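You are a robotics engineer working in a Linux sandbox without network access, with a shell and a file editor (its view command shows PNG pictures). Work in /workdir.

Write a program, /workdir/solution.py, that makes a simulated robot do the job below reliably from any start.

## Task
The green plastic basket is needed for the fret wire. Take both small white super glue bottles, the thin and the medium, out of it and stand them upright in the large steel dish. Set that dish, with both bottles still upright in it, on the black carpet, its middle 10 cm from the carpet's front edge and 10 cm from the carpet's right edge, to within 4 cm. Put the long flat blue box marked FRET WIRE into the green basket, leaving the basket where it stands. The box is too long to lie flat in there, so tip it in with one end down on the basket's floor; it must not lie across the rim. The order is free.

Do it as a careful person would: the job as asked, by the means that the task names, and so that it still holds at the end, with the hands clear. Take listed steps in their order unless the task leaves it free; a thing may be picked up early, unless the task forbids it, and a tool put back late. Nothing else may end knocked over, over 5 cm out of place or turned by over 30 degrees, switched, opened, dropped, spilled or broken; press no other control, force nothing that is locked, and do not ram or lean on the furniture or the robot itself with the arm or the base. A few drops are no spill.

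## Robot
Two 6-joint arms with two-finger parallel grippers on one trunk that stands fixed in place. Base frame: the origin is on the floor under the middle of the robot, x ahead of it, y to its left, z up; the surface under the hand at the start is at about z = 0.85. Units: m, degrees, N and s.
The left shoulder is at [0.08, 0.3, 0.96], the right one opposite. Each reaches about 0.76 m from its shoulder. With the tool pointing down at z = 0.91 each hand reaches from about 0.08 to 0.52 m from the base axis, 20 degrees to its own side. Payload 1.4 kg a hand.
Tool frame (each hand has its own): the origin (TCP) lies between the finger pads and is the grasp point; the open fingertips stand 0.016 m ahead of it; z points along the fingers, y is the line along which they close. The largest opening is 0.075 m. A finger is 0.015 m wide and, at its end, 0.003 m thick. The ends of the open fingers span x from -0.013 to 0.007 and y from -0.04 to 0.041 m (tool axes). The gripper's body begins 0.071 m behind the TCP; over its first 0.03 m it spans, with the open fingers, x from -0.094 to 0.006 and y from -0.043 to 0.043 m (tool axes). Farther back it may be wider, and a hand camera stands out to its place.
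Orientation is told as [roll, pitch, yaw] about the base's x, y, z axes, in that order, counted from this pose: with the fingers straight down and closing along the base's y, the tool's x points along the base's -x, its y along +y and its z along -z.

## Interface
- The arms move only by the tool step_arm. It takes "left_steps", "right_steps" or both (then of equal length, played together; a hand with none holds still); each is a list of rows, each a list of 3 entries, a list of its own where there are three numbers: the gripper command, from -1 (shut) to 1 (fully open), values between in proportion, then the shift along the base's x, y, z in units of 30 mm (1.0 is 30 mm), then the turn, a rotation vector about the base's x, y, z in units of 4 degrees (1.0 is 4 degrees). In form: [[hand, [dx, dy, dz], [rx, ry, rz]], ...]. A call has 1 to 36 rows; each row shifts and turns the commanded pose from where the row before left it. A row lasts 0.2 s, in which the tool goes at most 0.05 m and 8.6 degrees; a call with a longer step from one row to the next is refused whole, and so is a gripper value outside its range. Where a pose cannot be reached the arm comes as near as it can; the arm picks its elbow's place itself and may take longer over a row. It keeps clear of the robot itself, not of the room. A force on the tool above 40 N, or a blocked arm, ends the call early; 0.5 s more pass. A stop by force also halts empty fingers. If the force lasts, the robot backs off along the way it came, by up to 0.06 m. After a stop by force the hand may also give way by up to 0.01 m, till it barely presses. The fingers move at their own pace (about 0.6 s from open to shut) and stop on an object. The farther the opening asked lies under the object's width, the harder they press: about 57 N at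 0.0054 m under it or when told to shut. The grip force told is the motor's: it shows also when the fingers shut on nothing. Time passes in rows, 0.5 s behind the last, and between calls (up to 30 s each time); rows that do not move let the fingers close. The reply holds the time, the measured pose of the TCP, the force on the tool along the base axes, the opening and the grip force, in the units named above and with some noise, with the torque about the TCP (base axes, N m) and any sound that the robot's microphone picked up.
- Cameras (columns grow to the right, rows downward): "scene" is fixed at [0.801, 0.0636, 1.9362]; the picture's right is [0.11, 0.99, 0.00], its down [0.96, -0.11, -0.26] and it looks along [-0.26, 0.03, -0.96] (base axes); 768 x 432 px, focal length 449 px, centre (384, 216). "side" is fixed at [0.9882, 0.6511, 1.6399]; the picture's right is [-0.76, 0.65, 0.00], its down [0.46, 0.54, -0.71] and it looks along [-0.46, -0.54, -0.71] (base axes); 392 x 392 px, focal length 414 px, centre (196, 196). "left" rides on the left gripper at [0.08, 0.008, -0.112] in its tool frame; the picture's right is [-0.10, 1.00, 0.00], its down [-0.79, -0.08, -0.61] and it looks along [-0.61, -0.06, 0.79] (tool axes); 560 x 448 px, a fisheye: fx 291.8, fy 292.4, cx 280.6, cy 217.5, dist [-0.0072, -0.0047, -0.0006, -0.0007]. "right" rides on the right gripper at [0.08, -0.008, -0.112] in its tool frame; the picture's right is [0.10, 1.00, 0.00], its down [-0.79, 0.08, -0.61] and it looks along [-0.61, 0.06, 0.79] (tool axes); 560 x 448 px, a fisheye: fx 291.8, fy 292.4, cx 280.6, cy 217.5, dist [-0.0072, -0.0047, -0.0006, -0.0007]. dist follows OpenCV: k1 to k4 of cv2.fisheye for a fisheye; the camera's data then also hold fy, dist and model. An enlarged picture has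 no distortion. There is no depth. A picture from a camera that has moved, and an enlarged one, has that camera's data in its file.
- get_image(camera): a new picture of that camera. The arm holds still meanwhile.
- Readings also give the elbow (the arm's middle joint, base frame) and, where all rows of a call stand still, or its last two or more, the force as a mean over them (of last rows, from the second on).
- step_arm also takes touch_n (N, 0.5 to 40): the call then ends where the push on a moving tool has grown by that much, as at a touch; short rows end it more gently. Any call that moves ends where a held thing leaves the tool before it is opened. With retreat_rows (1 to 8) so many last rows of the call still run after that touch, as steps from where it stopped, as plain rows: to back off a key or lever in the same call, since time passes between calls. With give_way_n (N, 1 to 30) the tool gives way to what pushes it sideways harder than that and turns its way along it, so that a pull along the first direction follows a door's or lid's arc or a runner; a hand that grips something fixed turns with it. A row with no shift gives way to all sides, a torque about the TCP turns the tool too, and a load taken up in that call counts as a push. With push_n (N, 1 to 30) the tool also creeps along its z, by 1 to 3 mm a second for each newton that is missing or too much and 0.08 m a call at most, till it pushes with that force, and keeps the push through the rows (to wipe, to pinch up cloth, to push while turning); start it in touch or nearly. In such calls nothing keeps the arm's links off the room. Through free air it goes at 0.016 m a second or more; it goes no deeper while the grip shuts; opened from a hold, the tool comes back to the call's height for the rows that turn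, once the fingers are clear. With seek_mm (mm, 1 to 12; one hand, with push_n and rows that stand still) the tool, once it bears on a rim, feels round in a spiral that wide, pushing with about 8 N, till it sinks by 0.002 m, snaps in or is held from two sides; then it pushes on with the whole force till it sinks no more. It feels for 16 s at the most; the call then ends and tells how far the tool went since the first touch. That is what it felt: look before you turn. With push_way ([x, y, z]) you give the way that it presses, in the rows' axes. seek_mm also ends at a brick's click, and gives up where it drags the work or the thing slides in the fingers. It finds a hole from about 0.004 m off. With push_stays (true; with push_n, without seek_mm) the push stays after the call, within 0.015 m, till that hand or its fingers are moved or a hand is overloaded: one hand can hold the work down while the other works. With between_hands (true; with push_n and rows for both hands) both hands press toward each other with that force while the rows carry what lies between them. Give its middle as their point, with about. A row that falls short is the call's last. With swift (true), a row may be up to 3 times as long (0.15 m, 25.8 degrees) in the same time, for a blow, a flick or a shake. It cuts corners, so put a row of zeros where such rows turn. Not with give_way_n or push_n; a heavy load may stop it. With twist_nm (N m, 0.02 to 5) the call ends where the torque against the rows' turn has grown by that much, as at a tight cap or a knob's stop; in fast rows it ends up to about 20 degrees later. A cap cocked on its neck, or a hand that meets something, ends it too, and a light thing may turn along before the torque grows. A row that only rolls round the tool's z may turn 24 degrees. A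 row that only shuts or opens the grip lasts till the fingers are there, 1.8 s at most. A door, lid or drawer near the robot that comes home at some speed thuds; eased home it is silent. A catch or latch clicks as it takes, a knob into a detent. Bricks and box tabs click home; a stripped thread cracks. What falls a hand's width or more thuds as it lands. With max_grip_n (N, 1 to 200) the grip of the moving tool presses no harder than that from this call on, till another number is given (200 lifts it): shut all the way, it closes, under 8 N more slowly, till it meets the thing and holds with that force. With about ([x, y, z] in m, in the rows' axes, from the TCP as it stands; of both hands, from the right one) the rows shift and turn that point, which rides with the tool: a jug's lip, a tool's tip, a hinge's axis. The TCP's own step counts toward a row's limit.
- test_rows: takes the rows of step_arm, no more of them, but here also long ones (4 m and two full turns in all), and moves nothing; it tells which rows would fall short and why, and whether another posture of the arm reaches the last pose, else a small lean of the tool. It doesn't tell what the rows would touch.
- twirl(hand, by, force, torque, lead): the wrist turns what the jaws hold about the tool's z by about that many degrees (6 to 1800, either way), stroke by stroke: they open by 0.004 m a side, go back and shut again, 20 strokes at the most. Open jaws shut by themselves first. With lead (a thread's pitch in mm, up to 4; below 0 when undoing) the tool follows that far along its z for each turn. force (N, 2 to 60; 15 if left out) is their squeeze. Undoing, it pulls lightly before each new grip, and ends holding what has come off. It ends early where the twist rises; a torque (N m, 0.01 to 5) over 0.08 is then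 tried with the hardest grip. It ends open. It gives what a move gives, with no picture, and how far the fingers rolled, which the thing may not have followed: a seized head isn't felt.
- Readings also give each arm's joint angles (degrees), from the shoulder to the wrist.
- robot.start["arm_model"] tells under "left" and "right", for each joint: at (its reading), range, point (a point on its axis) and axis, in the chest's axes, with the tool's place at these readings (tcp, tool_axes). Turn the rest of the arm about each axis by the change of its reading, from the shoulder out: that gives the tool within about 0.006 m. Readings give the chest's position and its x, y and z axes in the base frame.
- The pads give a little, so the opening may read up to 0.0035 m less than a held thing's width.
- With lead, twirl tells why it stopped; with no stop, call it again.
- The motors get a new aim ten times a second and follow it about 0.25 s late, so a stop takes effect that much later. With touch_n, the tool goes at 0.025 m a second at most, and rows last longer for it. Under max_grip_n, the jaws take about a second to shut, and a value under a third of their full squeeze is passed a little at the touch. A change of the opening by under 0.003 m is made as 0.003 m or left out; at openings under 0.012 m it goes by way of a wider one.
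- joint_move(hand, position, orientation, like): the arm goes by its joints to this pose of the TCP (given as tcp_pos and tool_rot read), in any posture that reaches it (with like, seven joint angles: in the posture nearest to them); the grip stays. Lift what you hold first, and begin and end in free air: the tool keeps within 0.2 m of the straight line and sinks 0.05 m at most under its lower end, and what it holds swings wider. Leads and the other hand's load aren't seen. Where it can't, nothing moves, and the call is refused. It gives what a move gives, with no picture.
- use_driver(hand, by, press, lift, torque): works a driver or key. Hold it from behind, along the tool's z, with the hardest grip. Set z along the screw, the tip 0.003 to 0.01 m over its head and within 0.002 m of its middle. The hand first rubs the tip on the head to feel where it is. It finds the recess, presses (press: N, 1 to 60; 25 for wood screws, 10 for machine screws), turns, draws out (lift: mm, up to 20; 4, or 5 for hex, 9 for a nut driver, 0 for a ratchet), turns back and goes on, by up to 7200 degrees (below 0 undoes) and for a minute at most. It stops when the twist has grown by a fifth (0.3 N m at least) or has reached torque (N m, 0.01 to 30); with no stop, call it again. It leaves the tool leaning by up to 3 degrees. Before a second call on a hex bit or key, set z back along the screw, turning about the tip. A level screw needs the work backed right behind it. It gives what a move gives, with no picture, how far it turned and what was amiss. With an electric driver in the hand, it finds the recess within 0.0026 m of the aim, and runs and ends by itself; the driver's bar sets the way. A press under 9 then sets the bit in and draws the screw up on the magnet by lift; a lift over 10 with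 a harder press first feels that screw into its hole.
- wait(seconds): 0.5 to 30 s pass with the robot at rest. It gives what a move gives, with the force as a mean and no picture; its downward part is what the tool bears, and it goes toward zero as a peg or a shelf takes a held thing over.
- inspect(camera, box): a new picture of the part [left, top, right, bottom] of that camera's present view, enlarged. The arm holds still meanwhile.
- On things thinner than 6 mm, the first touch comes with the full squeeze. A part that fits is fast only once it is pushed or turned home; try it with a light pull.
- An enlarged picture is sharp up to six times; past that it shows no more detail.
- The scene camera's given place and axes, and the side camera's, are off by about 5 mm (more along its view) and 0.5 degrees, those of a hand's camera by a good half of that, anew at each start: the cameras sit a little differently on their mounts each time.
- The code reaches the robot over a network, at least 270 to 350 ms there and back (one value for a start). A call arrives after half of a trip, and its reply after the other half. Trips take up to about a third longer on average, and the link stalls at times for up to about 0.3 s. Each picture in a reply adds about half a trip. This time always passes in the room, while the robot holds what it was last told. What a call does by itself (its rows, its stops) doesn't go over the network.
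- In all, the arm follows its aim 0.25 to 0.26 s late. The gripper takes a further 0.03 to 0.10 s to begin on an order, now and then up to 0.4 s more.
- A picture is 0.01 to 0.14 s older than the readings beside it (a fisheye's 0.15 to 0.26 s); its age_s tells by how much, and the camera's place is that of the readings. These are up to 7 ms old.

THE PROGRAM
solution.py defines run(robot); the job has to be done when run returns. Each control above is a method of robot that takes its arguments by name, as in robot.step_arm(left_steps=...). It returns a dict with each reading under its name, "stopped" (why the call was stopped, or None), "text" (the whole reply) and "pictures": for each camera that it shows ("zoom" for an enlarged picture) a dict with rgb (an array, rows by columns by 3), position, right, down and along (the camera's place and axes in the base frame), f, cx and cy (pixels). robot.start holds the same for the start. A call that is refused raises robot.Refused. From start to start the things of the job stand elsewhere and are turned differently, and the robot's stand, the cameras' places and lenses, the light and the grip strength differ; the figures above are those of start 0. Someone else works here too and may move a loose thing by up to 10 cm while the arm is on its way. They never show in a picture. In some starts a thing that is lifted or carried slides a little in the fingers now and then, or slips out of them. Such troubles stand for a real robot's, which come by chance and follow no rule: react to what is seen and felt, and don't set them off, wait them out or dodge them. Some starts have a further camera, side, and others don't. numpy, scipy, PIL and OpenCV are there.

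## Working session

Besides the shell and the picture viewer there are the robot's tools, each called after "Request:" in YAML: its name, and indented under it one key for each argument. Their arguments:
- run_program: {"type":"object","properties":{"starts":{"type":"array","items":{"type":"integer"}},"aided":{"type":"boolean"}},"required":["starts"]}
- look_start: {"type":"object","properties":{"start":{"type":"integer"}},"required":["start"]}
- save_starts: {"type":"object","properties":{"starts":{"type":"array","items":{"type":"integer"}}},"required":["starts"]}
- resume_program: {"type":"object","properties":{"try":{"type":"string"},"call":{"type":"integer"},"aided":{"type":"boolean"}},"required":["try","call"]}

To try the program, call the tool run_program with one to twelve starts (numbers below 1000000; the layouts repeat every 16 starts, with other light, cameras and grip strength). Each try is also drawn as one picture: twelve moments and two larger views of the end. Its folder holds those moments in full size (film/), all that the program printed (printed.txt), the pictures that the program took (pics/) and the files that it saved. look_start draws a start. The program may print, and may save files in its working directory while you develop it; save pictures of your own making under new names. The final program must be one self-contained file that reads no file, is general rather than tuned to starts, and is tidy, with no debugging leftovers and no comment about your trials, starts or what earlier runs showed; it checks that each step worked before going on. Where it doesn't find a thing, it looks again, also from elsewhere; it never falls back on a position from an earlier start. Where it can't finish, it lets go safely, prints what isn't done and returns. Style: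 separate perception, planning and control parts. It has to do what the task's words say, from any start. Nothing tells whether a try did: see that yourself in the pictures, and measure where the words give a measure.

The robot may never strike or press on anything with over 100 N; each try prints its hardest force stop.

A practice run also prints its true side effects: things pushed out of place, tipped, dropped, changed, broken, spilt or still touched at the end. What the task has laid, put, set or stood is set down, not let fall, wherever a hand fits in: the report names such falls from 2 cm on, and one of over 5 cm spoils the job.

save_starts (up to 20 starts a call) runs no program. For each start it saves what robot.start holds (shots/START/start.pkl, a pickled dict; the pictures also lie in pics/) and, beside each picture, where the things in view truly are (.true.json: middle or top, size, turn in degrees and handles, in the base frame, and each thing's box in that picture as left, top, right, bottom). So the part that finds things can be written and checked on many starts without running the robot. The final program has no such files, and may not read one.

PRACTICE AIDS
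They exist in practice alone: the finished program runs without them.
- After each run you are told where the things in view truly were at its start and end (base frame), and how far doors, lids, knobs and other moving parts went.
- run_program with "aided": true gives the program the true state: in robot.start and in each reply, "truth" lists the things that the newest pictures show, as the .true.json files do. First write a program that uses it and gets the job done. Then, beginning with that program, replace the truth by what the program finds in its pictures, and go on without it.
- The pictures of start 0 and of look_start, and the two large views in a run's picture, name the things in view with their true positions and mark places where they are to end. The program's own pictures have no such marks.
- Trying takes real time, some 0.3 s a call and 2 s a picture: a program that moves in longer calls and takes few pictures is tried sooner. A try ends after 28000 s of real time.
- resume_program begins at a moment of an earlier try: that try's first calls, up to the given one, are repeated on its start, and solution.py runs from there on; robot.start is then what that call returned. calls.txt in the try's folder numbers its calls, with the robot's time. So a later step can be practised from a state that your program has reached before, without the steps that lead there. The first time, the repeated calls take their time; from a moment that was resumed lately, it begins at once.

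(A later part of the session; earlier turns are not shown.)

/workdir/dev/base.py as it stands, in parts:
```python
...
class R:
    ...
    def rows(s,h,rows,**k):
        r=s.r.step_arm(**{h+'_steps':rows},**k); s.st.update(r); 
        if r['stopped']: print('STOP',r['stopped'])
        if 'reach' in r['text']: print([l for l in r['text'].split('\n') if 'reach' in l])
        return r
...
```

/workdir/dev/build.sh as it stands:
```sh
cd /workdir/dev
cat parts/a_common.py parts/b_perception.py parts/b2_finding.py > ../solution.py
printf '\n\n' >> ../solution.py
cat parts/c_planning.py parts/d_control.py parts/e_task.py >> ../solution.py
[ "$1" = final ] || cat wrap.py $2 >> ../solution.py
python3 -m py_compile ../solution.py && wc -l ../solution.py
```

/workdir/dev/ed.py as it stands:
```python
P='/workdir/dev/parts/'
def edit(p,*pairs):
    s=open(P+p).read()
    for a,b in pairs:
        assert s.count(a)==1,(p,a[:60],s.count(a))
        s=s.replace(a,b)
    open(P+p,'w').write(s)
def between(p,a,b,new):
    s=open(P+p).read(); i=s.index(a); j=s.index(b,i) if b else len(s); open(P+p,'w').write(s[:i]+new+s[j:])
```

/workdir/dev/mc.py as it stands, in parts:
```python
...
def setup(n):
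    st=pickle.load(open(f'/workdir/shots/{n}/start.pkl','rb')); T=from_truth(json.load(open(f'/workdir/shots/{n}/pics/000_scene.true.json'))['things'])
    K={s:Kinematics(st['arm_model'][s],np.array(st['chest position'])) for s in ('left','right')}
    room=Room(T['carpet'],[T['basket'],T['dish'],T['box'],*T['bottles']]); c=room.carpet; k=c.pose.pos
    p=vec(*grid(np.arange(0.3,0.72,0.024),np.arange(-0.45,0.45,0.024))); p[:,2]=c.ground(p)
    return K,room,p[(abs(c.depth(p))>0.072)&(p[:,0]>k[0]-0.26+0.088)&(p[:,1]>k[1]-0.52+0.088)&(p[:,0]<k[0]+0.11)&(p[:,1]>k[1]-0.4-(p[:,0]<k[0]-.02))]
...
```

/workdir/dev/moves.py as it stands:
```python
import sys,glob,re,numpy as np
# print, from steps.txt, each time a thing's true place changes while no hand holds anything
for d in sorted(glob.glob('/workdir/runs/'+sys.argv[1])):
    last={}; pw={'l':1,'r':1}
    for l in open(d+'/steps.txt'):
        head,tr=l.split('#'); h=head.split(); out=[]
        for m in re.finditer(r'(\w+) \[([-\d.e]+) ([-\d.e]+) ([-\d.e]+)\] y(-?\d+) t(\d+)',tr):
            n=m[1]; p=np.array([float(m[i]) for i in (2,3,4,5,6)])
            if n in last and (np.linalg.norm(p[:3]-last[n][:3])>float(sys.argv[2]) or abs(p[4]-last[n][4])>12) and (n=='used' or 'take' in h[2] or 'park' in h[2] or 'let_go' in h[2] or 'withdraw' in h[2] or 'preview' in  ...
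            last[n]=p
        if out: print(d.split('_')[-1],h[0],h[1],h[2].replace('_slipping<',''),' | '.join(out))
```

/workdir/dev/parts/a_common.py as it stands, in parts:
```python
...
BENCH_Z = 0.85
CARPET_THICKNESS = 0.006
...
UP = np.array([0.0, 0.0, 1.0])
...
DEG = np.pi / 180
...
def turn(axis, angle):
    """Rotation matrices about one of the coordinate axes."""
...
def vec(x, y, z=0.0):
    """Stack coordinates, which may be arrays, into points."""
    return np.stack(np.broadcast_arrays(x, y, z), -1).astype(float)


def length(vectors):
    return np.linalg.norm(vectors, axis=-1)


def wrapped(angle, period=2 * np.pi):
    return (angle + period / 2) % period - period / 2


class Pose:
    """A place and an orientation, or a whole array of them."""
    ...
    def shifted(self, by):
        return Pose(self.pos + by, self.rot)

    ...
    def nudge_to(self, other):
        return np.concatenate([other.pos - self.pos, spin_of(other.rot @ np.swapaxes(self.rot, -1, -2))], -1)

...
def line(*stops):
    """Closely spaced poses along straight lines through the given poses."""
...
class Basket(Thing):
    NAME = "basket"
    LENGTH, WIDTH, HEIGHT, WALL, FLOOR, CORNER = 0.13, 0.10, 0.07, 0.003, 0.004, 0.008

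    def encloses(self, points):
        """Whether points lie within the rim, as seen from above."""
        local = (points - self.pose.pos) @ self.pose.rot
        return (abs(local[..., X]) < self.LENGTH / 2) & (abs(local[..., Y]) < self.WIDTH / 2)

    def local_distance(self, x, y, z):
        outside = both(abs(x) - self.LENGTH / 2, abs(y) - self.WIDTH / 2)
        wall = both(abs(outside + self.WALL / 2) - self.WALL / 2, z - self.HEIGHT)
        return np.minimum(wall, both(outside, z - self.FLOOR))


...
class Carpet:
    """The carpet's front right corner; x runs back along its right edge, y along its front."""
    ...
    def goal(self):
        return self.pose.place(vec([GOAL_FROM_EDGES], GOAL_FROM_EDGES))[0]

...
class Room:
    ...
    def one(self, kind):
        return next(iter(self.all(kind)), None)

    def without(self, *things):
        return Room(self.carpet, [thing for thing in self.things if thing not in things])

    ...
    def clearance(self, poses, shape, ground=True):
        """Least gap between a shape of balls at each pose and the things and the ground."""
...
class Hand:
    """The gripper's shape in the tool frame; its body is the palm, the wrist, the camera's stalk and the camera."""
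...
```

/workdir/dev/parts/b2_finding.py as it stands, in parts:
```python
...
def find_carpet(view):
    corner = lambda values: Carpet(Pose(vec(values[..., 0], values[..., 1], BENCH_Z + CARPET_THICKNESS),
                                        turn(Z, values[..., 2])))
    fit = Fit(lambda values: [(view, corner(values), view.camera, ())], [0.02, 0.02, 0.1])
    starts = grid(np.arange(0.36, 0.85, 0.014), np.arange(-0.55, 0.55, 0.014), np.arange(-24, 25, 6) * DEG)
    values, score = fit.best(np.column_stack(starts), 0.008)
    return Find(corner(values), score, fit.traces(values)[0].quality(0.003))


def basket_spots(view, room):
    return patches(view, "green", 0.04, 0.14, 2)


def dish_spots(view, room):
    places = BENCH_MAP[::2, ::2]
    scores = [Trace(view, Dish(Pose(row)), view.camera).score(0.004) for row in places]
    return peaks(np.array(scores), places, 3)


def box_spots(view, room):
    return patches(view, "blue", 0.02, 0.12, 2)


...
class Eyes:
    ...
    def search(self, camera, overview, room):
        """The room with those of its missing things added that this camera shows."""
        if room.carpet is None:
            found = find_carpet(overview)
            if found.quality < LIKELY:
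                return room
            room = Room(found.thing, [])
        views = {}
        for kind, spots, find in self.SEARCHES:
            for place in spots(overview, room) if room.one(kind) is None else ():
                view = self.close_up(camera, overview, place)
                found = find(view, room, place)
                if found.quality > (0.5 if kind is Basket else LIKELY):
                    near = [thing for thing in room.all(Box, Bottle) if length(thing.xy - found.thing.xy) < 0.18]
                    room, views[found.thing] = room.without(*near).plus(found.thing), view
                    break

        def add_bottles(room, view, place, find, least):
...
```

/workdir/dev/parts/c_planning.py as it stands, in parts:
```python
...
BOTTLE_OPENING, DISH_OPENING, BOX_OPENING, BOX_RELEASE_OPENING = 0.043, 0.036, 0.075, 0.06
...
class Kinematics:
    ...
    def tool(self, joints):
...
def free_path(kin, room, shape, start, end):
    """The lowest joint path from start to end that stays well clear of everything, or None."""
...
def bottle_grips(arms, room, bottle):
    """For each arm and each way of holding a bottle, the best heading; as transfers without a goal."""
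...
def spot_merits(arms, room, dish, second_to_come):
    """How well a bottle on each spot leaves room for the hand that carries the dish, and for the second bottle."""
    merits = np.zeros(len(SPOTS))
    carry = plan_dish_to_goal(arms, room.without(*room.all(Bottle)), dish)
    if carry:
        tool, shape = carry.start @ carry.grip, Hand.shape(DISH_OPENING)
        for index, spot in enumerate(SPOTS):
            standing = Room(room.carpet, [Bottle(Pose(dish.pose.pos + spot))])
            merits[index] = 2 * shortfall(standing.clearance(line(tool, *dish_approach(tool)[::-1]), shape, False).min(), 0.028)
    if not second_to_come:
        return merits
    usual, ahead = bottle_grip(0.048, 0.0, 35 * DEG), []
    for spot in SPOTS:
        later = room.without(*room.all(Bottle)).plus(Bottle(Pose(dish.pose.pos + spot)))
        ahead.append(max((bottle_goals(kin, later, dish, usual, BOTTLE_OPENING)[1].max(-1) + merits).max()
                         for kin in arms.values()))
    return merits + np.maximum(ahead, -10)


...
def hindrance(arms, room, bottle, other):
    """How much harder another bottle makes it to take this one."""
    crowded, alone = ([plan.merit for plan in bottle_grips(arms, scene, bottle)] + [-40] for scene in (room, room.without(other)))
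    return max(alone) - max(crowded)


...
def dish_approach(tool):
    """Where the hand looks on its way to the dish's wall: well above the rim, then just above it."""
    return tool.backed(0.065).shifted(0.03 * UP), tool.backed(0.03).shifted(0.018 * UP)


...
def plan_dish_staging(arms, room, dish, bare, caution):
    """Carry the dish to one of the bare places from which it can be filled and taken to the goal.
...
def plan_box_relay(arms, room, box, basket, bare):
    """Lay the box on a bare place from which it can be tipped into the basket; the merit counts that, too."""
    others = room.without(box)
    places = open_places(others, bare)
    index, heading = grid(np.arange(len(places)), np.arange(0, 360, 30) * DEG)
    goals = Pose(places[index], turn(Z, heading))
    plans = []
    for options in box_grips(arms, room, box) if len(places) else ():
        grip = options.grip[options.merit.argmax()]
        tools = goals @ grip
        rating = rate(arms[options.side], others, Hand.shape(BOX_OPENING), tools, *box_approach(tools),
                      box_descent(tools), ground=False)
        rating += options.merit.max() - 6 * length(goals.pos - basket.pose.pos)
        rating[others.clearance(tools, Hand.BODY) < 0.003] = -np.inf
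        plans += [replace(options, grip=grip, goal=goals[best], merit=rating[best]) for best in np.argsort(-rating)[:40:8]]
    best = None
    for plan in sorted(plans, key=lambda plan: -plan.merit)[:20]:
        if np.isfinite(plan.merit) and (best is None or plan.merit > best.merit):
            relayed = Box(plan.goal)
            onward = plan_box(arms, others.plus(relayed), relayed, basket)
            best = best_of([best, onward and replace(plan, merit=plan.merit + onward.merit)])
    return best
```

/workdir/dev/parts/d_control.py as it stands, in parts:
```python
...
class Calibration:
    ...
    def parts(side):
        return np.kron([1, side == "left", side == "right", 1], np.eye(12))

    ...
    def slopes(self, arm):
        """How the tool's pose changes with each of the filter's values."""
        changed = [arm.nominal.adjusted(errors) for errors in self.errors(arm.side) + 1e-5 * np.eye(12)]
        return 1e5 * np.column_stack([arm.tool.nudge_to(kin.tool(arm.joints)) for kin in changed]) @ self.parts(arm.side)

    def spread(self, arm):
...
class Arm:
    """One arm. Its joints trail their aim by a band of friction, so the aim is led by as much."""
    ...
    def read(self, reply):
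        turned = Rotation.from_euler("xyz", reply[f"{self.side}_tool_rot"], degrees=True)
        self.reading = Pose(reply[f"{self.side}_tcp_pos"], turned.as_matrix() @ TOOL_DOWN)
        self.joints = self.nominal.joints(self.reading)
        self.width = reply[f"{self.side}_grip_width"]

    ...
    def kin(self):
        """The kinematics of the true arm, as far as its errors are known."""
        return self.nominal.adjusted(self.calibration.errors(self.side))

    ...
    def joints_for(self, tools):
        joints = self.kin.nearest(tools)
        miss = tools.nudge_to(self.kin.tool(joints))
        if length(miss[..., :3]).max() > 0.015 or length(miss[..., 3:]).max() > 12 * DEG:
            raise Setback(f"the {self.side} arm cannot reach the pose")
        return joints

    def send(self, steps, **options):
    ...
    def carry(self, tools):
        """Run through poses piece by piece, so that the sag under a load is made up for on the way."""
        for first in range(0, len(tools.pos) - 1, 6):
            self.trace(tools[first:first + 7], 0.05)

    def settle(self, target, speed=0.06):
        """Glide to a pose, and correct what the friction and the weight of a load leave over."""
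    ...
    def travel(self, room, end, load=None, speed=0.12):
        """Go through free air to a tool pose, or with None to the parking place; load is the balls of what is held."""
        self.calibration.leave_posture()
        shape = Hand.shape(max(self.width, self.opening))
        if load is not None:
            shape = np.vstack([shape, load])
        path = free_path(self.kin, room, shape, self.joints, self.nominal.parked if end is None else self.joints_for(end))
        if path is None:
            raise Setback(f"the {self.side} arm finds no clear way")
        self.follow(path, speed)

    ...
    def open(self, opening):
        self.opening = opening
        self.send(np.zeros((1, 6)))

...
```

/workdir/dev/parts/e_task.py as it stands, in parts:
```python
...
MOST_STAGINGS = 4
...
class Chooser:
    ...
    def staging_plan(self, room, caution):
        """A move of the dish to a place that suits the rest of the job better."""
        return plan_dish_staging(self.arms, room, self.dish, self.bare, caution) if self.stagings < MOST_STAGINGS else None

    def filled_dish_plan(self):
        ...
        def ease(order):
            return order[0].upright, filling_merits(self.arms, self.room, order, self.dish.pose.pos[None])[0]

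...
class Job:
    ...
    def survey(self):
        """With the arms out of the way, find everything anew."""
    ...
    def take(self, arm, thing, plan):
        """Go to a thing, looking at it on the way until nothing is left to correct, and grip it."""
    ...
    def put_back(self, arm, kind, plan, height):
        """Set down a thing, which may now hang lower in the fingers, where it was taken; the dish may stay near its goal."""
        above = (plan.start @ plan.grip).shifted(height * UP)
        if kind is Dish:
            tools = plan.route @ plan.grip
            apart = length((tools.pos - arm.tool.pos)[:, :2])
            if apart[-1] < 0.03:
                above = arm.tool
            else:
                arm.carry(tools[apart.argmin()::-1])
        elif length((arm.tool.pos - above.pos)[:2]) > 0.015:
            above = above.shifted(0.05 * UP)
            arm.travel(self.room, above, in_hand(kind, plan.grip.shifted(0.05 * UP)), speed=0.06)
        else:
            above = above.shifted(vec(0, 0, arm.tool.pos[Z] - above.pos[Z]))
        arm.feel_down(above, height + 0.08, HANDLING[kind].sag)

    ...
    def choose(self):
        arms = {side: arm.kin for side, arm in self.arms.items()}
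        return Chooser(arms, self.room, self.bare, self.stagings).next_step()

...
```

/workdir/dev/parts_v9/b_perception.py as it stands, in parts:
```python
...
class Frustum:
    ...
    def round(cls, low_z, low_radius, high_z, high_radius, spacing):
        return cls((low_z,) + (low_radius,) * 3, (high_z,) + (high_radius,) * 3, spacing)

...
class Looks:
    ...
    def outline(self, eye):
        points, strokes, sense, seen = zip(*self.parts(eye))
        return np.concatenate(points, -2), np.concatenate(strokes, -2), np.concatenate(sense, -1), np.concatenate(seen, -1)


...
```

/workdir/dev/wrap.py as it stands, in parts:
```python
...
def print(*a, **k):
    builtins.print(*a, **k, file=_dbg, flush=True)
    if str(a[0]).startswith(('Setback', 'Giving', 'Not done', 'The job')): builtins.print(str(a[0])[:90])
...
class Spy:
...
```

```bash
cd /workdir && cat > /tmp/e.py <<'EOF'
exec(open('/workdir/dev/ed.py').read())
edit('a_common.py',('LENGTH, WIDTH, HEIGHT, WALL, FLOOR, CORNER = 0.13, 0.10, 0.07, 0.003, 0.004, 0.008','LENGTH, WIDTH, HEIGHT, WALL, FLOOR = 0.13, 0.10, 0.07, 0.003, 0.004'))
edit('b_perception.py',('''        points, strokes, sense, seen = zip(*self.parts(eye))
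        return np.concatenate(points, -2), np.concatenate(strokes, -2), np.concatenate(sense, -1), np.concatenate(seen, -1)
''','''        """Points, strokes, sense and visibility of all the parts together."""
        return [np.concatenate(arrays, axis) for arrays, axis in zip(zip(*self.parts(eye)), (-2, -2, -1, -1))]
'''))
edit('b2_finding.py',('def basket_spots(view, room):','def basket_spots(view):'),('def dish_spots(view, room):','def dish_spots(view):'),('def box_spots(view, room):','def box_spots(view):'),
('for place in spots(overview, room) if room.one(kind)','for place in spots(overview) if room.one(kind)'),
('''    corner = lambda values: Carpet(Pose(vec(values[..., 0], values[..., 1], BENCH_Z + CARPET_THICKNESS),
                                        turn(Z, values[..., 2])))
''','''    def corner(values):
        x, y, yaw = np.moveaxis(values, -1, 0)
        return Carpet(Pose(vec(x, y, BENCH_Z + CARPET_THICKNESS), turn(Z, yaw)))

'''))
edit('c_planning.py',
('''        tool, shape = carry.start @ carry.grip, Hand.shape(DISH_OPENING)
''','''        tool = carry.start @ carry.grip
        way, shape = line(tool, *dish_approach(tool)[::-1]), Hand.shape(DISH_OPENING)
'''),
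('standing.clearance(line(tool, *dish_approach(tool)[::-1]), shape, False).min()','standing.clearance(way, shape, ground=False).min()'),
('''    crowded, alone = ([plan.merit for plan in bottle_grips(arms, scene, bottle)] + [-40] for scene in (room, room.without(other)))
    return max(alone) - max(crowded)
''','''    def ease(scene):
        return max((plan.merit for plan in bottle_grips(arms, scene, bottle)), default=-40)

    return ease(room.without(other)) - ease(room)
'''),
('''        plans += [replace(options, grip=grip, goal=goals[best], merit=rating[best]) for best in np.argsort(-rating)[:40:8]]
''','''        for good in np.argsort(-rating)[:40:8]:
            plans.append(replace(options, grip=grip, goal=goals[good], merit=rating[good]))
'''))
edit('d_control.py',
('''        return 1e5 * np.column_stack([arm.tool.nudge_to(kin.tool(arm.joints)) for kin in changed]) @ self.parts(arm.side)
''','''        moves = np.column_stack([arm.tool.nudge_to(kin.tool(arm.joints)) for kin in changed])
        return 1e5 * moves @ self.parts(arm.side)
'''),
('''        path = free_path(self.kin, room, shape, self.joints, self.nominal.parked if end is None else self.joints_for(end))
''','''        joints = self.nominal.parked if end is None else self.joints_for(end)
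        path = free_path(self.kin, room, shape, self.joints, joints)
'''))
edit('e_task.py',
('''        return plan_dish_staging(self.arms, room, self.dish, self.bare, caution) if self.stagings < MOST_STAGINGS else None
''','''        if self.stagings >= MOST_STAGINGS:
            return None
        return plan_dish_staging(self.arms, room, self.dish, self.bare, caution)
'''),
('''"""Set down a thing, which may now hang lower in the fingers, where it was taken; the dish may stay near its goal."""''',
 '''"""Set a thing, which may now hang lower in the fingers, down where it was taken, or the dish near its goal."""'''))
EOF
python3 /tmp/e.py; awk 'length>120' dev/parts/*; sh dev/build.sh
```

```text
2111 ../solution.py
```

Request:
run_program:
  starts: [97,98,100,102,107,109,110,112]
  aided: true

```text
start 97: the program ran to its end; ended at 496 s after 210 calls; force stops 0; side effects: none; picture: runs/015_start97/film.png
truly, at the start (base frame, m): thin super glue bottle middle [0.502, -0.008, 0.883], turned -90.0 degrees; parts dish top [0.565, -0.23, 0.864], turned -26.0 degrees; medium super glue bottle middle [0.502, -0.068, 0.883], turned -90.0 degrees; steel parts dish middle [0.565, -0.23, 0.871], turned -26.0 degrees; black bench carpet top [0.79, 0.3, 0.856], turned -90.0 degrees; fret wire box middle [0.467, 0.331, 0.857], turned 121.0 degrees; used battery box middle [0.502, -0.038, 0.885], turned -90.0 degrees; glue nozzle cap middle [0.502, -0.068, 0.938], turned -90.0 degrees; glue nozzle cap middle [0.502, -0.008, 0.94], turned -90.0 degrees
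truly, at the end (base frame, m): thin super glue bottle middle [0.71, 0.185, 0.899], turned 146.0 degrees; parts dish top [0.732, 0.18, 0.87], turned -25.0 degrees; medium super glue bottle middle [0.756, 0.16, 0.899], turned -159.0 degrees; steel parts dish middle [0.732, 0.18, 0.877], turned -25.0 degrees; black bench carpet top [0.79, 0.3, 0.856], turned -90.0 degrees; fret wire box middle [0.501, -0.048, 0.899], turned 0.0 degrees; used battery box middle [0.502, -0.037, 0.885], turned -90.0 degrees
truly, parts that move: multimeter dial turns from 0 (shut) to 180 (open) degrees: 0 at the start, 0 to 0 on the way, 0 at the end
Setback: the right arm cannot reach the pose.
The job is done.

start 98: the program ran to its end; ended at 412 s after 182 calls; force stops 0; side effects: none; picture: runs/015_start98/film.png
truly, at the start (base frame, m): thin super glue bottle middle [0.502, 0.019, 0.883], turned -90.0 degrees; parts dish top [0.521, -0.212, 0.864], turned 84.0 degrees; medium super glue bottle middle [0.502, -0.041, 0.883], turned -90.0 degrees; steel parts dish middle [0.521, -0.212, 0.871], turned 84.0 degrees; black bench carpet top [0.79, 0.25, 0.856], turned -90.0 degrees; fret wire box middle [0.428, 0.27, 0.857], turned 156.0 degrees; used battery box middle [0.502, -0.011, 0.885], turned -90.0 degrees; glue nozzle cap middle [0.502, -0.041, 0.938], turned -90.0 degrees; glue nozzle cap middle [0.502, 0.019, 0.94], turned -90.0 degrees
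truly, at the end (base frame, m): thin super glue bottle middle [0.719, 0.159, 0.899], turned -62.0 degrees; parts dish top [0.723, 0.131, 0.87], turned 82.0 degrees; medium super glue bottle middle [0.738, 0.098, 0.899], turned 10.0 degrees; steel parts dish middle [0.723, 0.131, 0.877], turned 82.0 degrees; black bench carpet top [0.79, 0.25, 0.856], turned -90.0 degrees; fret wire box middle [0.5, -0.022, 0.899], turned 0.0 degrees; used battery box middle [0.502, -0.011, 0.885], turned -90.0 degrees
truly, parts that move: multimeter dial turns from 0 (shut) to 180 (open) degrees: 0 at the start, 0 to 0 on the way, 0 at the end
The job is done.

start 100: the program ran to its end; ended at 396 s after 185 calls; force stops 0; side effects: none; picture: runs/015_start100/film.png
truly, at the start (base frame, m): thin super glue bottle middle [0.452, 0.117, 0.883], turned -90.0 degrees; parts dish top [0.488, -0.188, 0.864], turned -38.0 degrees; medium super glue bottle middle [0.452, 0.057, 0.883], turned -90.0 degrees; steel parts dish middle [0.488, -0.188, 0.871], turned -38.0 degrees; black bench carpet top [0.74, 0.35, 0.856], turned -90.0 degrees; fret wire box middle [0.459, 0.398, 0.857], turned 169.0 degrees; used battery box middle [0.452, 0.087, 0.885], turned -90.0 degrees; glue nozzle cap middle [0.452, 0.117, 0.94], turned -90.0 degrees; glue nozzle cap middle [0.452, 0.057, 0.938], turned -90.0 degrees
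truly, at the end (base frame, m): thin super glue bottle middle [0.701, 0.26, 0.899], turned -70.0 degrees; parts dish top [0.687, 0.236, 0.87], turned -40.0 degrees; medium super glue bottle middle [0.677, 0.208, 0.899], turned -39.0 degrees; steel parts dish middle [0.687, 0.236, 0.877], turned -40.0 degrees; black bench carpet top [0.74, 0.35, 0.856], turned -90.0 degrees; fret wire box middle [0.451, 0.076, 0.899], turned 0.0 degrees; used battery box middle [0.452, 0.087, 0.885], turned -90.0 degrees
truly, parts that move: multimeter dial turns from 0 (shut) to 180 (open) degrees: 0 at the start, 0 to 0 on the way, 0 at the end
The job is done.

start 102: the program ran to its end; ended at 401 s after 188 calls; force stops 0; side effects: none; picture: runs/015_start102/film.png
truly, at the start (base frame, m): thin super glue bottle middle [0.452, 0.12, 0.883], turned -90.0 degrees; parts dish top [0.489, -0.209, 0.864], turned -40.0 degrees; medium super glue bottle middle [0.452, 0.06, 0.883], turned -90.0 degrees; steel parts dish middle [0.489, -0.209, 0.871], turned -40.0 degrees; black bench carpet top [0.74, 0.3, 0.856], turned -90.0 degrees; fret wire box middle [0.386, 0.456, 0.857], turned -16.0 degrees; used battery box middle [0.452, 0.09, 0.885], turned -90.0 degrees; glue nozzle cap middle [0.452, 0.12, 0.94], turned -90.0 degrees; glue nozzle cap middle [0.452, 0.06, 0.938], turned -90.0 degrees
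truly, at the end (base frame, m): thin super glue bottle middle [0.698, 0.204, 0.899], turned -93.0 degrees; parts dish top [0.687, 0.185, 0.87], turned -41.0 degrees; medium super glue bottle middle [0.687, 0.144, 0.899], turned -12.0 degrees; steel parts dish middle [0.687, 0.185, 0.877], turned -41.0 degrees; black bench carpet top [0.74, 0.3, 0.856], turned -90.0 degrees; fret wire box middle [0.453, 0.079, 0.899], turned 180.0 degrees; used battery box middle [0.452, 0.09, 0.885], turned -90.0 degrees
truly, parts that move: multimeter dial turns from 0 (shut) to 180 (open) degrees: 0 at the start, 0 to 0 on the way, 0 at the end
The job is done.

start 107: the program ran to its end; ended at 858 s after 367 calls; force stops 0; side effects: none; picture: runs/015_start107/film.png
truly, at the start (base frame, m): thin super glue bottle middle [0.452, 0.101, 0.883], turned -90.0 degrees; parts dish top [0.513, -0.152, 0.864], turned -93.0 degrees; medium super glue bottle middle [0.452, 0.041, 0.883], turned -90.0 degrees; steel parts dish middle [0.513, -0.152, 0.871], turned -93.0 degrees; black bench carpet top [0.74, 0.3, 0.856], turned -90.0 degrees; fret wire box middle [0.489, 0.271, 0.857], turned -162.0 degrees; used battery box middle [0.452, 0.071, 0.885], turned -90.0 degrees; glue nozzle cap middle [0.452, 0.101, 0.94], turned -90.0 degrees; glue nozzle cap middle [0.452, 0.041, 0.938], turned -90.0 degrees
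truly, at the end (base frame, m): thin super glue bottle middle [0.683, 0.205, 0.899], turned -36.0 degrees; parts dish top [0.69, 0.182, 0.87], turned -60.0 degrees; medium super glue bottle middle [0.695, 0.148, 0.899], turned -76.0 degrees; steel parts dish middle [0.69, 0.182, 0.877], turned -60.0 degrees; black bench carpet top [0.74, 0.3, 0.856], turned -90.0 degrees; fret wire box middle [0.453, 0.06, 0.899], turned 180.0 degrees; used battery box middle [0.452, 0.071, 0.885], turned -90.0 degrees
truly, parts that move: multimeter dial turns from 0 (shut) to 180 (open) degrees: 0 at the start, 0 to 0 on the way, 0 at the end
Setback: the dish is not where it was seen.
Setback: the left arm stopped in row 4 (left hand): the held thing left the tool; the comm
Setback: the left arm stopped in row 4 (left hand): the held thing left the tool; the comm
Setback: the left arm cannot reach the pose.
The job is done.

start 109: the program ran to its end; ended at 331 s after 156 calls; force stops 0; side effects: none; picture: runs/015_start109/film.png
truly, at the start (base frame, m): thin super glue bottle middle [0.502, 0.064, 0.883], turned -90.0 degrees; parts dish top [0.526, -0.225, 0.864], turned -166.0 degrees; medium super glue bottle middle [0.502, 0.004, 0.883], turned -90.0 degrees; steel parts dish middle [0.526, -0.225, 0.871], turned -166.0 degrees; black bench carpet top [0.79, 0.15, 0.856], turned -90.0 degrees; fret wire box middle [0.553, 0.217, 0.857], turned -140.0 degrees; used battery box middle [0.502, 0.034, 0.885], turned -90.0 degrees; glue nozzle cap middle [0.502, 0.064, 0.94], turned -90.0 degrees; glue nozzle cap middle [0.502, 0.004, 0.938], turned -90.0 degrees
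truly, at the end (base frame, m): thin super glue bottle middle [0.711, 0.008, 0.899], turned 157.0 degrees; parts dish top [0.721, 0.035, 0.87], turned -166.0 degrees; medium super glue bottle middle [0.735, 0.054, 0.899], turned 141.0 degrees; steel parts dish middle [0.721, 0.035, 0.877], turned -166.0 degrees; black bench carpet top [0.79, 0.15, 0.856], turned -90.0 degrees; fret wire box middle [0.502, 0.02, 0.899], turned 180.0 degrees; used battery box middle [0.504, 0.031, 0.885], turned -90.0 degrees
truly, parts that move: multimeter dial turns from 0 (shut) to 180 (open) degrees: 0 at the start, 0 to 0 on the way, 0 at the end
The job is done.

start 110: the program ran to its end; ended at 433 s after 186 calls; force stops 0; side effects: none; picture: runs/015_start110/film.png
truly, at the start (base frame, m): thin super glue bottle middle [0.502, -0.077, 0.883], turned -90.0 degrees; parts dish top [0.536, -0.38, 0.864], turned 81.0 degrees; medium super glue bottle middle [0.502, -0.137, 0.883], turned -90.0 degrees; steel parts dish middle [0.536, -0.38, 0.871], turned 81.0 degrees; black bench carpet top [0.79, 0.3, 0.856], turned -90.0 degrees; fret wire box middle [0.453, 0.235, 0.857], turned 128.0 degrees; used battery box middle [0.502, -0.107, 0.885], turned -90.0 degrees; glue nozzle cap middle [0.502, -0.137, 0.938], turned -90.0 degrees; glue nozzle cap middle [0.502, -0.077, 0.94], turned -90.0 degrees
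truly, at the end (base frame, m): thin super glue bottle middle [0.72, 0.211, 0.899], turned -145.0 degrees; parts dish top [0.732, 0.184, 0.87], turned 70.0 degrees; medium super glue bottle middle [0.733, 0.155, 0.899], turned -130.0 degrees; steel parts dish middle [0.732, 0.184, 0.877], turned 70.0 degrees; black bench carpet top [0.79, 0.3, 0.856], turned -90.0 degrees; fret wire box middle [0.503, -0.118, 0.899], turned 0.0 degrees; used battery box middle [0.502, -0.107, 0.885], turned -90.0 degrees
truly, parts that move: multimeter dial turns from 0 (shut) to 180 (open) degrees: 0 at the start, 0 to 0 on the way, 0 at the end
The job is done.

start 112: the program ran to its end; ended at 415 s after 193 calls; force stops 0; side effects: none; picture: runs/015_start112/film.png
truly, at the start (base frame, m): thin super glue bottle middle [0.502, 0.14, 0.883], turned -90.0 degrees; parts dish top [0.523, -0.156, 0.864], turned 4.0 degrees; medium super glue bottle middle [0.502, 0.08, 0.883], turned -90.0 degrees; steel parts dish middle [0.523, -0.156, 0.871], turned 4.0 degrees; black bench carpet top [0.79, 0.3, 0.856], turned -90.0 degrees; fret wire box middle [0.486, 0.401, 0.857], turned 96.0 degrees; used battery box middle [0.502, 0.11, 0.885], turned -90.0 degrees; glue nozzle cap middle [0.502, 0.14, 0.94], turned -90.0 degrees; glue nozzle cap middle [0.502, 0.08, 0.938], turned -90.0 degrees
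truly, at the end (base frame, m): thin super glue bottle middle [0.763, 0.179, 0.899], turned 15.0 degrees; parts dish top [0.736, 0.188, 0.87], turned 33.0 degrees; medium super glue bottle middle [0.733, 0.22, 0.899], turned -30.0 degrees; steel parts dish middle [0.736, 0.188, 0.877], turned 33.0 degrees; black bench carpet top [0.79, 0.3, 0.856], turned -90.0 degrees; fret wire box middle [0.501, 0.099, 0.899], turned 0.0 degrees; used battery box middle [0.502, 0.11, 0.885], turned -90.0 degrees
truly, parts that move: multimeter dial turns from 0 (shut) to 180 (open) degrees: 0 at the start, 0 to 0 on the way, 0 at the end
The job is done.
```

```bash
cd /workdir && python3 dev/summ.py '015*97'; python3 dev/summ.py '015*107'; python3 dev/summ.py '015*109'; python3 dev/summ.py '015*98';python3 dev/moves.py '015*' 0.004 | grep -v 'let_go.*fret' ; cat runs/015*/debug.txt | grep align | sed 's/.*change //' | awk '{printf "%d ", $1}' | tr ' ' '\n' | sort -n | uniq -c | awk '{printf "%s:%s ",$2,$1}'
```

```text
015_start97 
  bottle R m-1.62 a11/.92 a3/.89 a9/.89 b10 down(0,0,0,0,0) 
  bottle R m-0.19 a7/.95 a3/.85 <call 49 lift<move<attempt stopped in row 6 (right hand): slip; the comm> <PUT BACK Setback('the right arm stopped in row 6> b16 down(0,0,0,0,0) <S:right arm cannot reach the pose.> 
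  bottle R m-1.45 a6/.87 a4/.87 a3/.93 b4 down(1,0,0,0,0) 
  dish R m-3.90 top0.872 a2/.81 a0/.86 b6 down(2,2,2,0,0) 
  dish L m-2.38 top0.878 a17/.85 a1/.75 b7 down(1,1,1,0,0) 
  box L m-0.63 a8/.95 a4/.83 a3/.95 b-1 g-0.0/0.95 a3/.87 b-2 down(0,0,0,33,0) <The job is done.>
015_start107 
  dish R m-2.58 top0.872 a56/.98NO <S:dish is not where it was seen.> 
  dish L m-2.55 top0.872 a9/.98 a2/.98 b1 down(0,0,3,0,0) 
  bottle L m-0.81 a6/.77 a0/.76 a2/.98 b0 down(2,0,0,0,0) 
  bottle L m-0.18 a3/.94 a3/.59 a9/.84 b-2 down(0,0,0,0,0) 
  dish L m-1.43 top0.878 a6/.75 a3/.75 b-3 down(4,80,4,0,0) 
  bottle L m-2.75 a6/.73 a3/.76 b9 down(1,77,0,0,0) 
  bottle L m-19.63 a6/.88 a1/.88 b7 down(0,6,0,0,0) 
  bottle L m-10.72 a13/.78 a4/.83 <call 231 lift<move<attempt stopped in row 4 (left hand): slip; the comm> <PUT BACK Setback('the left arm stopped in row 4 > b14 down(10,0,0,0,0) <S:left arm stopped in row 4 (left hand): slip; t> 
  bottle L m-11.29 a10/.82 a5/.77 <call 255 lift<move<attempt stopped in row 4 (left hand): slip; the comm> <PUT BACK Setback('the left arm stopped in row 4 > b13 down(1,0,0,0,0) <S:left arm stopped in row 4 (left hand): slip; t> 
  bottle L m-11.36 a10/.81 a3/.84 a4/.82 b2 down(3,0,0,0,0) 
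  bottle L m-2.42 a4/.75 a5/.59 a3/.74 b3 down(0,1,0,0,0) <S:left arm cannot reach the pose.> 
  box L m-0.60 a2/.95 a3/.97 a2/.97 b0 g0.0/0.95 a1/.83 b-2 down(0,0,0,33,0) <The job is done.>
015_start109 
  bottle R m-2.81 a11/.96 a3/.91 a6/.98 b-2 down(0,1,0,0,0) 
  bottle R m-0.49 a6/.94 a9/.80 a6/.76 a2/.81 b4 down(1,0,0,0,0) 
  dish R m-3.55 top0.878 a3/.80 a0/.75 b3 down(6,6,6,0,0) 
  box L m-0.60 a14/.95 a3/.97 a2/.97 b4 g-0.5/0.94 a2/.87 b-0 down(0,0,0,34,0) <The job is done.>
015_start98 
  dish R m-7.43 top0.957 a14/.93 a2/.90 b2 down(0,0,5,0,0) 
  bottle L m-1.48 a13/.92 a2/.81 a2/.96 b0 down(1,0,0,0,0) 
  bottle L m-0.66 a1/.94 a1/.72 a6/.88 b-2 down(0,1,0,0,0) 
  dish L m-1.38 top0.878 a4/.78 a0/.74 b3 down(1,1,1,0,0) 
  box L m-0.63 a1/.95 a6/.95 a1/.96 b-4 g-0.1/0.93 a0/.87 b-2 down(0,0,0,33,0) <The job is done.>
start100 135 l open<let_go<move medi d[ 4  0 -1] yaw+0 t0
start100 137 l let_go<move<attempt thin d[8 0 0] yaw-2 t0 | medi d[5 1 0] yaw-2 t0 | stee d[4 1 0] yaw-2 t0
start102 118 l shut<take<move thin d[  8 -10   3] yaw-12 t2 | stee d[ 3 -4  2] yaw-5 t2
start107 10 r travel<take<move stee d[-37  36   0] yaw+1 t0
start107 29 l shut<take<move stee d[-1 -7  1] yaw-8 t1
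start107 125 l shut<take<move thin d[ 2 10  1] yaw+27 t3 | medi d[38 44 -8] yaw-7 t79 | stee d[8 4 2] yaw+8 t3
start107 148 l open<let_go<move medi d[ 2 -5 -2] yaw+1 t77
start107 150 l let_go<move<attempt thin d[ 4 -4  0] yaw+5 t0 | medi d[ 4 -2  0] yaw+2 t77
start107 211 l open<let_go<move medi d[ 3 -2 -5] yaw+0 t0
start107 236 l open<let_go<move thin d[-6  1 -2] yaw+0 t0
start107 308 l shut<take<move medi d[ 2 -5  0] yaw-1 t0
start109 79 r shut<take<move thin d[-4 -1  2] yaw+1 t3 | medi d[ 0 -7  3] yaw-21 t3
start109 102 r open<let_go<move thin d[ 4  1 -3] yaw+0 t0 | medi d[ 2  0 -7] yaw+1 t0 | stee d[ 2  1 -4] yaw+1 t0
start110 39 r open<let_go<move stee d[ 2  3 -2] yaw+0 t0
start110 115 l shut<take<move thin d[ 3 -4  2] yaw-4 t2 | stee d[ 3 -3  1] yaw-4 t2
start110 141 l let_go<move<attempt thin d[2 4 0] yaw-4 t0 | medi d[-1  4  0] yaw-4 t0
start112 18 l shut<take<move stee d[0 4 1] yaw+3 t1
start112 44 l open<let_go<move stee d[ 5  0 -3] yaw+0 t0
start112 122 l shut<take<move thin d[ 6 16  3] yaw+52 t2
start112 145 l open<let_go<move thin d[ 1  0 -4] yaw+0 t0
start97 126 r let_go<move<attempt thin d[5 3 0] yaw+3 t0 | medi d[4 3 0] yaw+2 t0
start97 140 l shut<take<move thin d[-3  3  1] yaw-4 t1 | medi d[-7 -3  2] yaw-11 t1
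start98 41 r open<let_go<move stee d[ 2  2 -4] yaw+0 t0
start98 87 l shut<take<move medi d[-5 -1  0] yaw-1 t0
0:8 1:19 2:21 3:24 4:13 5:7 6:11 7:3 8:2 9:4 10:3 11:3 12:1 13:2 14:2 17:1 18:1 20:1 22:1 56:1 
```

```bash
cd /workdir && cat > dev/t17.py <<'EOF'
__name__='x'; exec(open('/workdir/dev/mc.py').read())
import re
K=setup(0)[0]; rows=[]
for d in sorted(glob.glob('/workdir/runs/'+sys.argv[1])):
    plans=[]
    for l in open(d+'/debug.txt'):
        if l.startswith('PLAN'): cur=l
        if l.startswith('   width') and 'PLAN dish' in cur: plans.append(cur)
    prev=None; k=0
    for l in open(d+'/steps.txt'):
        m=re.search(r'stee \[([-\d.e]+) ([-\d.e]+) ([-\d.e]+)\] y(-?\d+) t(\d+)',l)
        if not m: continue
        p=np.array([float(m[i]) for i in range(1,6)]); w=float(re.search(r' w([\d.]+)',l)[1])
        if 'shut<take' in l and 0.0015<w<0.008 and k<len(plans):
            pl=plans[k]; k+=1; side=pl.split()[2]; q=np.radians([float(x) for x in pl.split('[')[1].split(']')[0].split()]); t=K[side].tool(q)
            tang=t.rot[:,0]*[1,1,0]; y=t.rot[:,1]*[1,1,0]; y/=length(y); rad=y*np.sign(y@(prev[:3]-t.pos)); tang=np.cross(UP,rad); tang*=np.sign(tang@t.rot[:,0])
            tilt=np.degrees(np.arccos(min(1,-t.rot[2,2]/np.cos(20*DEG)))); dp=(p[:3]-prev[:3])*1000; sg=np.sign(np.cross(rad,tang)[2])
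            rows.append((round(tilt/5)*5,side[0],int(sg),dp@tang,dp@rad,sg*wrapped(p[3]-prev[3],360),p[4],w*1000))
        prev=p
for r in sorted(rows): print('%d%s%+d t%.0f r%.0f y%.0f k%d w%.1f'%r,end=' | ')
EOF
python3 dev/t17.py '01[1345]*'; echo; awk '($1>=228 && $1<=236)||($1>=253&&$1<=257)' runs/015_start107/steps.txt | sed 's/| stee.*//' | cut -c1-200; awk '($1>=47 && $1<=51)' runs/015_start97/steps.txt | sed 's/| stee.*//' | cut -c1-200
```

```text
15l-1 t-9 r2 y-8 k3 w2.5 | 15l-1 t-8 r1 y-8 k2 w4.6 | 15l+1 t-7 r0 y-8 k1 w2.5 | 15l+1 t5 r1 y6 k2 w2.5 | 15r+1 t-8 r1 y-8 k3 w3.0 | 15r+1 t-2 r-1 y-2 k2 w4.8 | 15r+1 t-2 r-0 y-1 k1 w2.6 | 15r+1 t-1 r-2 y-1 k2 w4.0 | 15r+1 t-1 r-1 y-1 k1 w3.7 | 15r+1 t1 r-3 y2 k2 w3.9 | 20l+1 t-5 r2 y-6 k2 w5.0 | 20l+1 t-2 r0 y-2 k1 w4.8 | 20l+1 t-1 r0 y-2 k1 w2.7 | 20l+1 t5 r1 y6 k2 w2.5 | 20r+1 t-4 r0 y-3 k2 w2.5 | 20r+1 t-4 r0 y-3 k2 w4.8 | 20r+1 t-3 r-1 y-3 k3 w4.8 | 25l+1 t-5 r2 y-5 k2 w2.7 | 25l+1 t-2 r2 y-4 k3 w3.2 | 25l+1 t4 r-1 y3 k1 w4.7 | 30l-1 t-3 r0 y-3 k2 w2.7 | 30l-1 t-3 r0 y-3 k1 w4.7 | 30l-1 t1 r-0 y-0 k1 w4.6 | 30r+1 t-5 r-0 y-6 k3 w3.5 | 30r+1 t0 r0 y0 k1 w4.7 | 35l+1 t-4 r0 y-5 k2 w2.5 | 35l+1 t-4 r2 y-4 k2 w4.8 | 35l+1 t-2 r1 y-3 k1 w4.6 | 40l+1 t-1 r1 y-2 k1 w2.4 | 40l+1 t1 r-2 y1 k0 w3.5 | 40l+1 t3 r1 y3 k2 w2.5 | 40r-1 t0 r-1 y-1 k1 w2.6 | 40r+1 t-1 r-1 y-1 k0 w4.3 | 45l-1 t-5 r1 y-4 k3 w5.4 | 45r-1 t0 r0 y-0 k1 w5.2 | 45r+1 t-3 r-1 y-3 k1 w3.8 | 45r+1 t-1 r1 y-1 k1 w3.2 | 50l-1 t-2 r2 y-2 k2 w4.7 | 50l-1 t0 r0 y-0 k0 w2.9 | 50l-1 t3 r1 y2 k1 w5.8 | 50l+1 t-4 r1 y-5 k2 w2.4 | 50r-1 t1 r-1 y1 k1 w3.8 | 55r-1 t-0 r1 y-1 k0 w4.3 | 55r-1 t0 r0 y-1 k0 w4.7 | 55r-1 t1 r-1 y1 k3 w4.2 | 
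228 l settle<take<move 6 t544 [0.679 0.394 0.908] w0.0430 F [-4.  0.  1.]  # thin [0.678 0.396 0.885] y-21 t0 | medi [0.484 0.471 0.879] y-59 t0 
229 l settle<take<move 2 t545 [0.677 0.394 0.905] w0.0430 F [-6. -1.  0.]  # thin [0.678 0.396 0.885] y-21 t0 | medi [0.484 0.471 0.879] y-59 t0 
230 l shut<take<move 2 t547 [0.677 0.394 0.903] w0.0273 F [-1.  0.  0.]  # thin [0.678 0.395 0.885] y-20 t0 | medi [0.484 0.471 0.879] y-59 t0 
231 l lift<move<attempt 4 t549 [0.677 0.395 0.937] w0.0182 F [0. 0. 0.] stopped in row 4 (left hand): the held thing left the tool; the comman # thin [0.682 0.397 0.885] y-20 t1 | medi [0.484 0.471 0.
232 l holds<move<attempt 5 t551 [0.677 0.395 0.938] w0.0182 F [ 0. -0. -0.]  # thin [0.682 0.397 0.885] y-20 t1 | medi [0.484 0.471 0.879] y-59 t0 
233 l feel_down<put_back<move 4 t553 [0.684 0.396 0.937] w0.0182 F [4. 2. 3.]  # thin [0.685 0.397 0.886] y-20 t6 | medi [0.484 0.471 0.879] y-59 t0 
234 l feel_down<put_back<move 3 t554 [0.687 0.396 0.936] w0.0182 F [-0.  0.  2.]  # thin [0.687 0.397 0.887] y-20 t10 | medi [0.484 0.471 0.879] y-59 t0 
235 l feel_down<put_back<move 4 t556 [0.689 0.397 0.937] w0.0182 F [6. 1. 1.]  # thin [0.688 0.397 0.887] y-20 t10 | medi [0.484 0.471 0.879] y-59 t0 
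236 l open<let_go<move 1 t557 [0.688 0.397 0.935] w0.0372 F [3. 1. 1.]  # thin [0.682 0.398 0.885] y-20 t0 | medi [0.484 0.471 0.879] y-59 t0 
253 l settle<take<move 6 t606 [0.686 0.396 0.904] w0.0432 F [2. 0. 2.]  # thin [0.682 0.398 0.885] y-20 t0 | medi [0.484 0.471 0.879] y-59 t0 
254 l shut<take<move 2 t609 [0.685 0.397 0.901] w0.0273 F [ 1.  0. -0.]  # thin [0.682 0.398 0.885] y-20 t0 | medi [0.484 0.471 0.879] y-59 t0 
255 l lift<move<attempt 4 t611 [0.684 0.399 0.929] w0.0183 F [0. 0. 0.] stopped in row 4 (left hand): the held thing left the tool; the comman # thin [0.682 0.399 0.885] y-16 t0 | medi [0.484 0.471 0.
256 l holds<move<attempt 5 t613 [0.684 0.399 0.93 ] w0.0183 F [0. 0. 1.]  # thin [0.682 0.399 0.885] y-16 t0 | medi [0.484 0.471 0.879] y-59 t0 
257 l feel_down<put_back<move 4 t615 [0.689 0.397 0.929] w0.0183 F [ 7. -0.  4.]  # thin [0.687 0.399 0.885] y-17 t1 | medi [0.484 0.471 0.879] y-59 t0 
47 r settle<take<move 2 t142 [0.502 0.007 0.917] w0.0425 F [12.  6.  1.]  # thin [0.502 -0.008 0.883] y-90 t0 | medi [0.591 -0.25 0.893] y-152 t0 
48 r shut<take<move 2 t144 [0.502 0.007 0.917] w0.0274 F [ 2.  2. -0.]  # thin [0.502 -0.008 0.883] y-90 t0 | medi [0.591 -0.25 0.893] y-152 t0 
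49 r lift<move<attempt 7 t147 [0.502 0.007 0.985] w0.0050 F [-4. -3. -2.] stopped in row 6 (right hand): the held thing left the tool; the comma # thin [0.501 0.002 0.884] y-94 t2 | medi [0.591 -0.25 
50 r holds<move<attempt 5 t149 [0.502 0.007 0.985] w0.0050 F [-4. -2. -1.]  # thin [0.502 0.002 0.884] y-94 t1 | medi [0.591 -0.25 0.893] y-152 t0 
51 r feel_down<put_back<move 4 t151 [0.501 0.009 0.985] w0.0050 F [6. 3. 5.]  # thin [0.502 0.002 0.883] y-94 t1 | medi [0.591 -0.25 0.893] y-152 t0 
```

```bash
cd /workdir && cat > dev/x_shut.py <<'EOF'

def run(robot):
    global SPY
    SPY = Spy(robot)
    st = pickle.load(open('/workdir/shots/5/start.pkl', 'rb'))
    SPY.start = {**st, **robot.start, 'pictures': st['pictures']}
    job = Job(SPY); job.survey(); thing, plan = job.choose(); arm = job.arms[plan.side]
    shut = Arm.shut; Arm.shut = lambda a, f: setattr(a, 'width', .005)
    job.take(arm, thing, plan); base = arm.tool; arm.send(np.zeros((1, 6)))
    def state():
        d = [t for t in SPY.last if t['name'] == 'steel parts dish'][0]; B = sorted((t for t in SPY.last if 'glue bottle' in t['name']), key=lambda t: t['name'])
        return np.array(d['centre']), d['yaw'], d['tilt'], [((np.array(b['centre']) - d['centre']) @ turn(Z, d['yaw'] * DEG), b['yaw'] - d['yaw'], b['tilt']) for b in B]
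    def grip(n):
        arm.opening = 0.; arm.send(np.zeros((1, 6)), max_grip_n=n)
    modes = {'slow5': lambda: (grip(5), grip(5), grip(15), grip(40)), 'staged': lambda: (arm.open(.013), arm.open(.0095), arm.open(.006), grip(40)),
             'slow2': lambda: (arm.open(.014), grip(2), grip(2), grip(8), grip(40)), 'now': lambda: shut(arm, 40)}
    c0 = state()[0]; tang = base.rot[:, X] * [1, 1, 0]; tang /= length(tang)
    for rep, off in enumerate((.007, -.007, .007, -.007)):
        for name, mode in modes.items():
            off = -off if name != 'slow5' else off
            a = state(); arm.settle(base.shifted((a[0] - c0) * [1, 1, 0] + off * tang)); a = state(); n = SPY.n; mode(); b = state()
            builtins.print(name, 'off %+.0f' % (off * 1000), 'dish %.0fmm y%+.0f t%d' % (1000 * length(b[0] - a[0]), wrapped(b[1] - a[1], 360), b[2]), 'w%.4f' % arm.width, ' '.join('%.0fmm/%+.0f' % (1000 * length(q[0] - p[0]), wrapped(q[1] - p[1], 360)) for p, q in zip(a[3], b[3])))
            if max(x[2] for x in b[3]) > 30: return
            arm.open(.015); arm.open(.036)
EOF
sh dev/build.sh x x_shut.py
```

```text
2135 ../solution.py
```

Request:
resume_program:
  try: "011_start5"
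  call: 64
  aided: true

```text
start 5: the program ran to its end; ended at 281 s after 96 calls; force stops 0; side effects: glue tipped; glue tipped; parts dish is still touched; picture: runs/016_start5/film.png
truly, at the start (base frame, m): thin super glue bottle middle [0.452, 0.186, 0.883], turned -90.0 degrees; parts dish top [0.468, -0.002, 0.864], turned 175.0 degrees; medium super glue bottle middle [0.452, 0.126, 0.883], turned -90.0 degrees; steel parts dish middle [0.468, -0.002, 0.871], turned 175.0 degrees; black bench carpet top [0.74, 0.35, 0.856], turned -90.0 degrees; fret wire box middle [0.35, 0.52, 0.857], turned -172.0 degrees; used battery box middle [0.452, 0.156, 0.885], turned -90.0 degrees; glue nozzle cap middle [0.452, 0.186, 0.94], turned -90.0 degrees; glue nozzle cap middle [0.452, 0.126, 0.938], turned -90.0 degrees
truly, at the end (base frame, m): thin super glue bottle middle [0.47, -0.076, 0.886], turned 139.0 degrees; parts dish top [0.48, -0.055, 0.868], turned 109.0 degrees; medium super glue bottle middle [0.433, -0.07, 0.887], turned -28.0 degrees; steel parts dish middle [0.479, -0.055, 0.875], turned 109.0 degrees; black bench carpet top [0.74, 0.35, 0.856], turned -90.0 degrees; fret wire box middle [0.35, 0.52, 0.857], turned -172.0 degrees; used battery box middle [0.452, 0.156, 0.885], turned -90.0 degrees; glue nozzle cap middle [0.433, -0.123, 0.904], turned -28.0 degrees; glue nozzle cap middle [0.444, -0.125, 0.894], turned 139.0 degrees
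slow5 off +7 dish 3mm y-3 t1 w0.0037 2mm/-2 1mm/-1
staged off -7 dish 5mm y-7 t3 w0.0040 5mm/-4 17mm/-76
slow2 off +7 dish 1mm y+0 t1 w0.0032 1mm/+0 1mm/+0
now off -7 dish 9mm y-9 t2 w0.0050 2mm/+2 3mm/-14
slow5 off -7 dish 11mm y-12 t3 w0.0025 3mm/-7 26mm/-154
staged off +7 dish 1mm y-2 t1 w0.0025 1mm/+0 1mm/-1
slow2 off -7 dish 7mm y-7 t2 w0.0047 1mm/+0 4mm/+0
now off +7 dish 1mm y+0 t1 w0.0047 1mm/+0 1mm/-1
slow5 off +7 dish 4mm y+2 t1 w0.0043 1mm/+0 1mm/+1
staged off -7 dish 9mm y-10 t3 w0.0045 2mm/+0 4mm/-1
slow2 off +7 dish 1mm y-1 t1 w0.0050 1mm/+0 1mm/+0
now off -7 dish 7mm y-8 t2 w0.0025 2mm/-7 6mm/-37
slow5 off -7 dish 8mm y-9 t5 w0.0047 17mm/+63 44mm/+178
```

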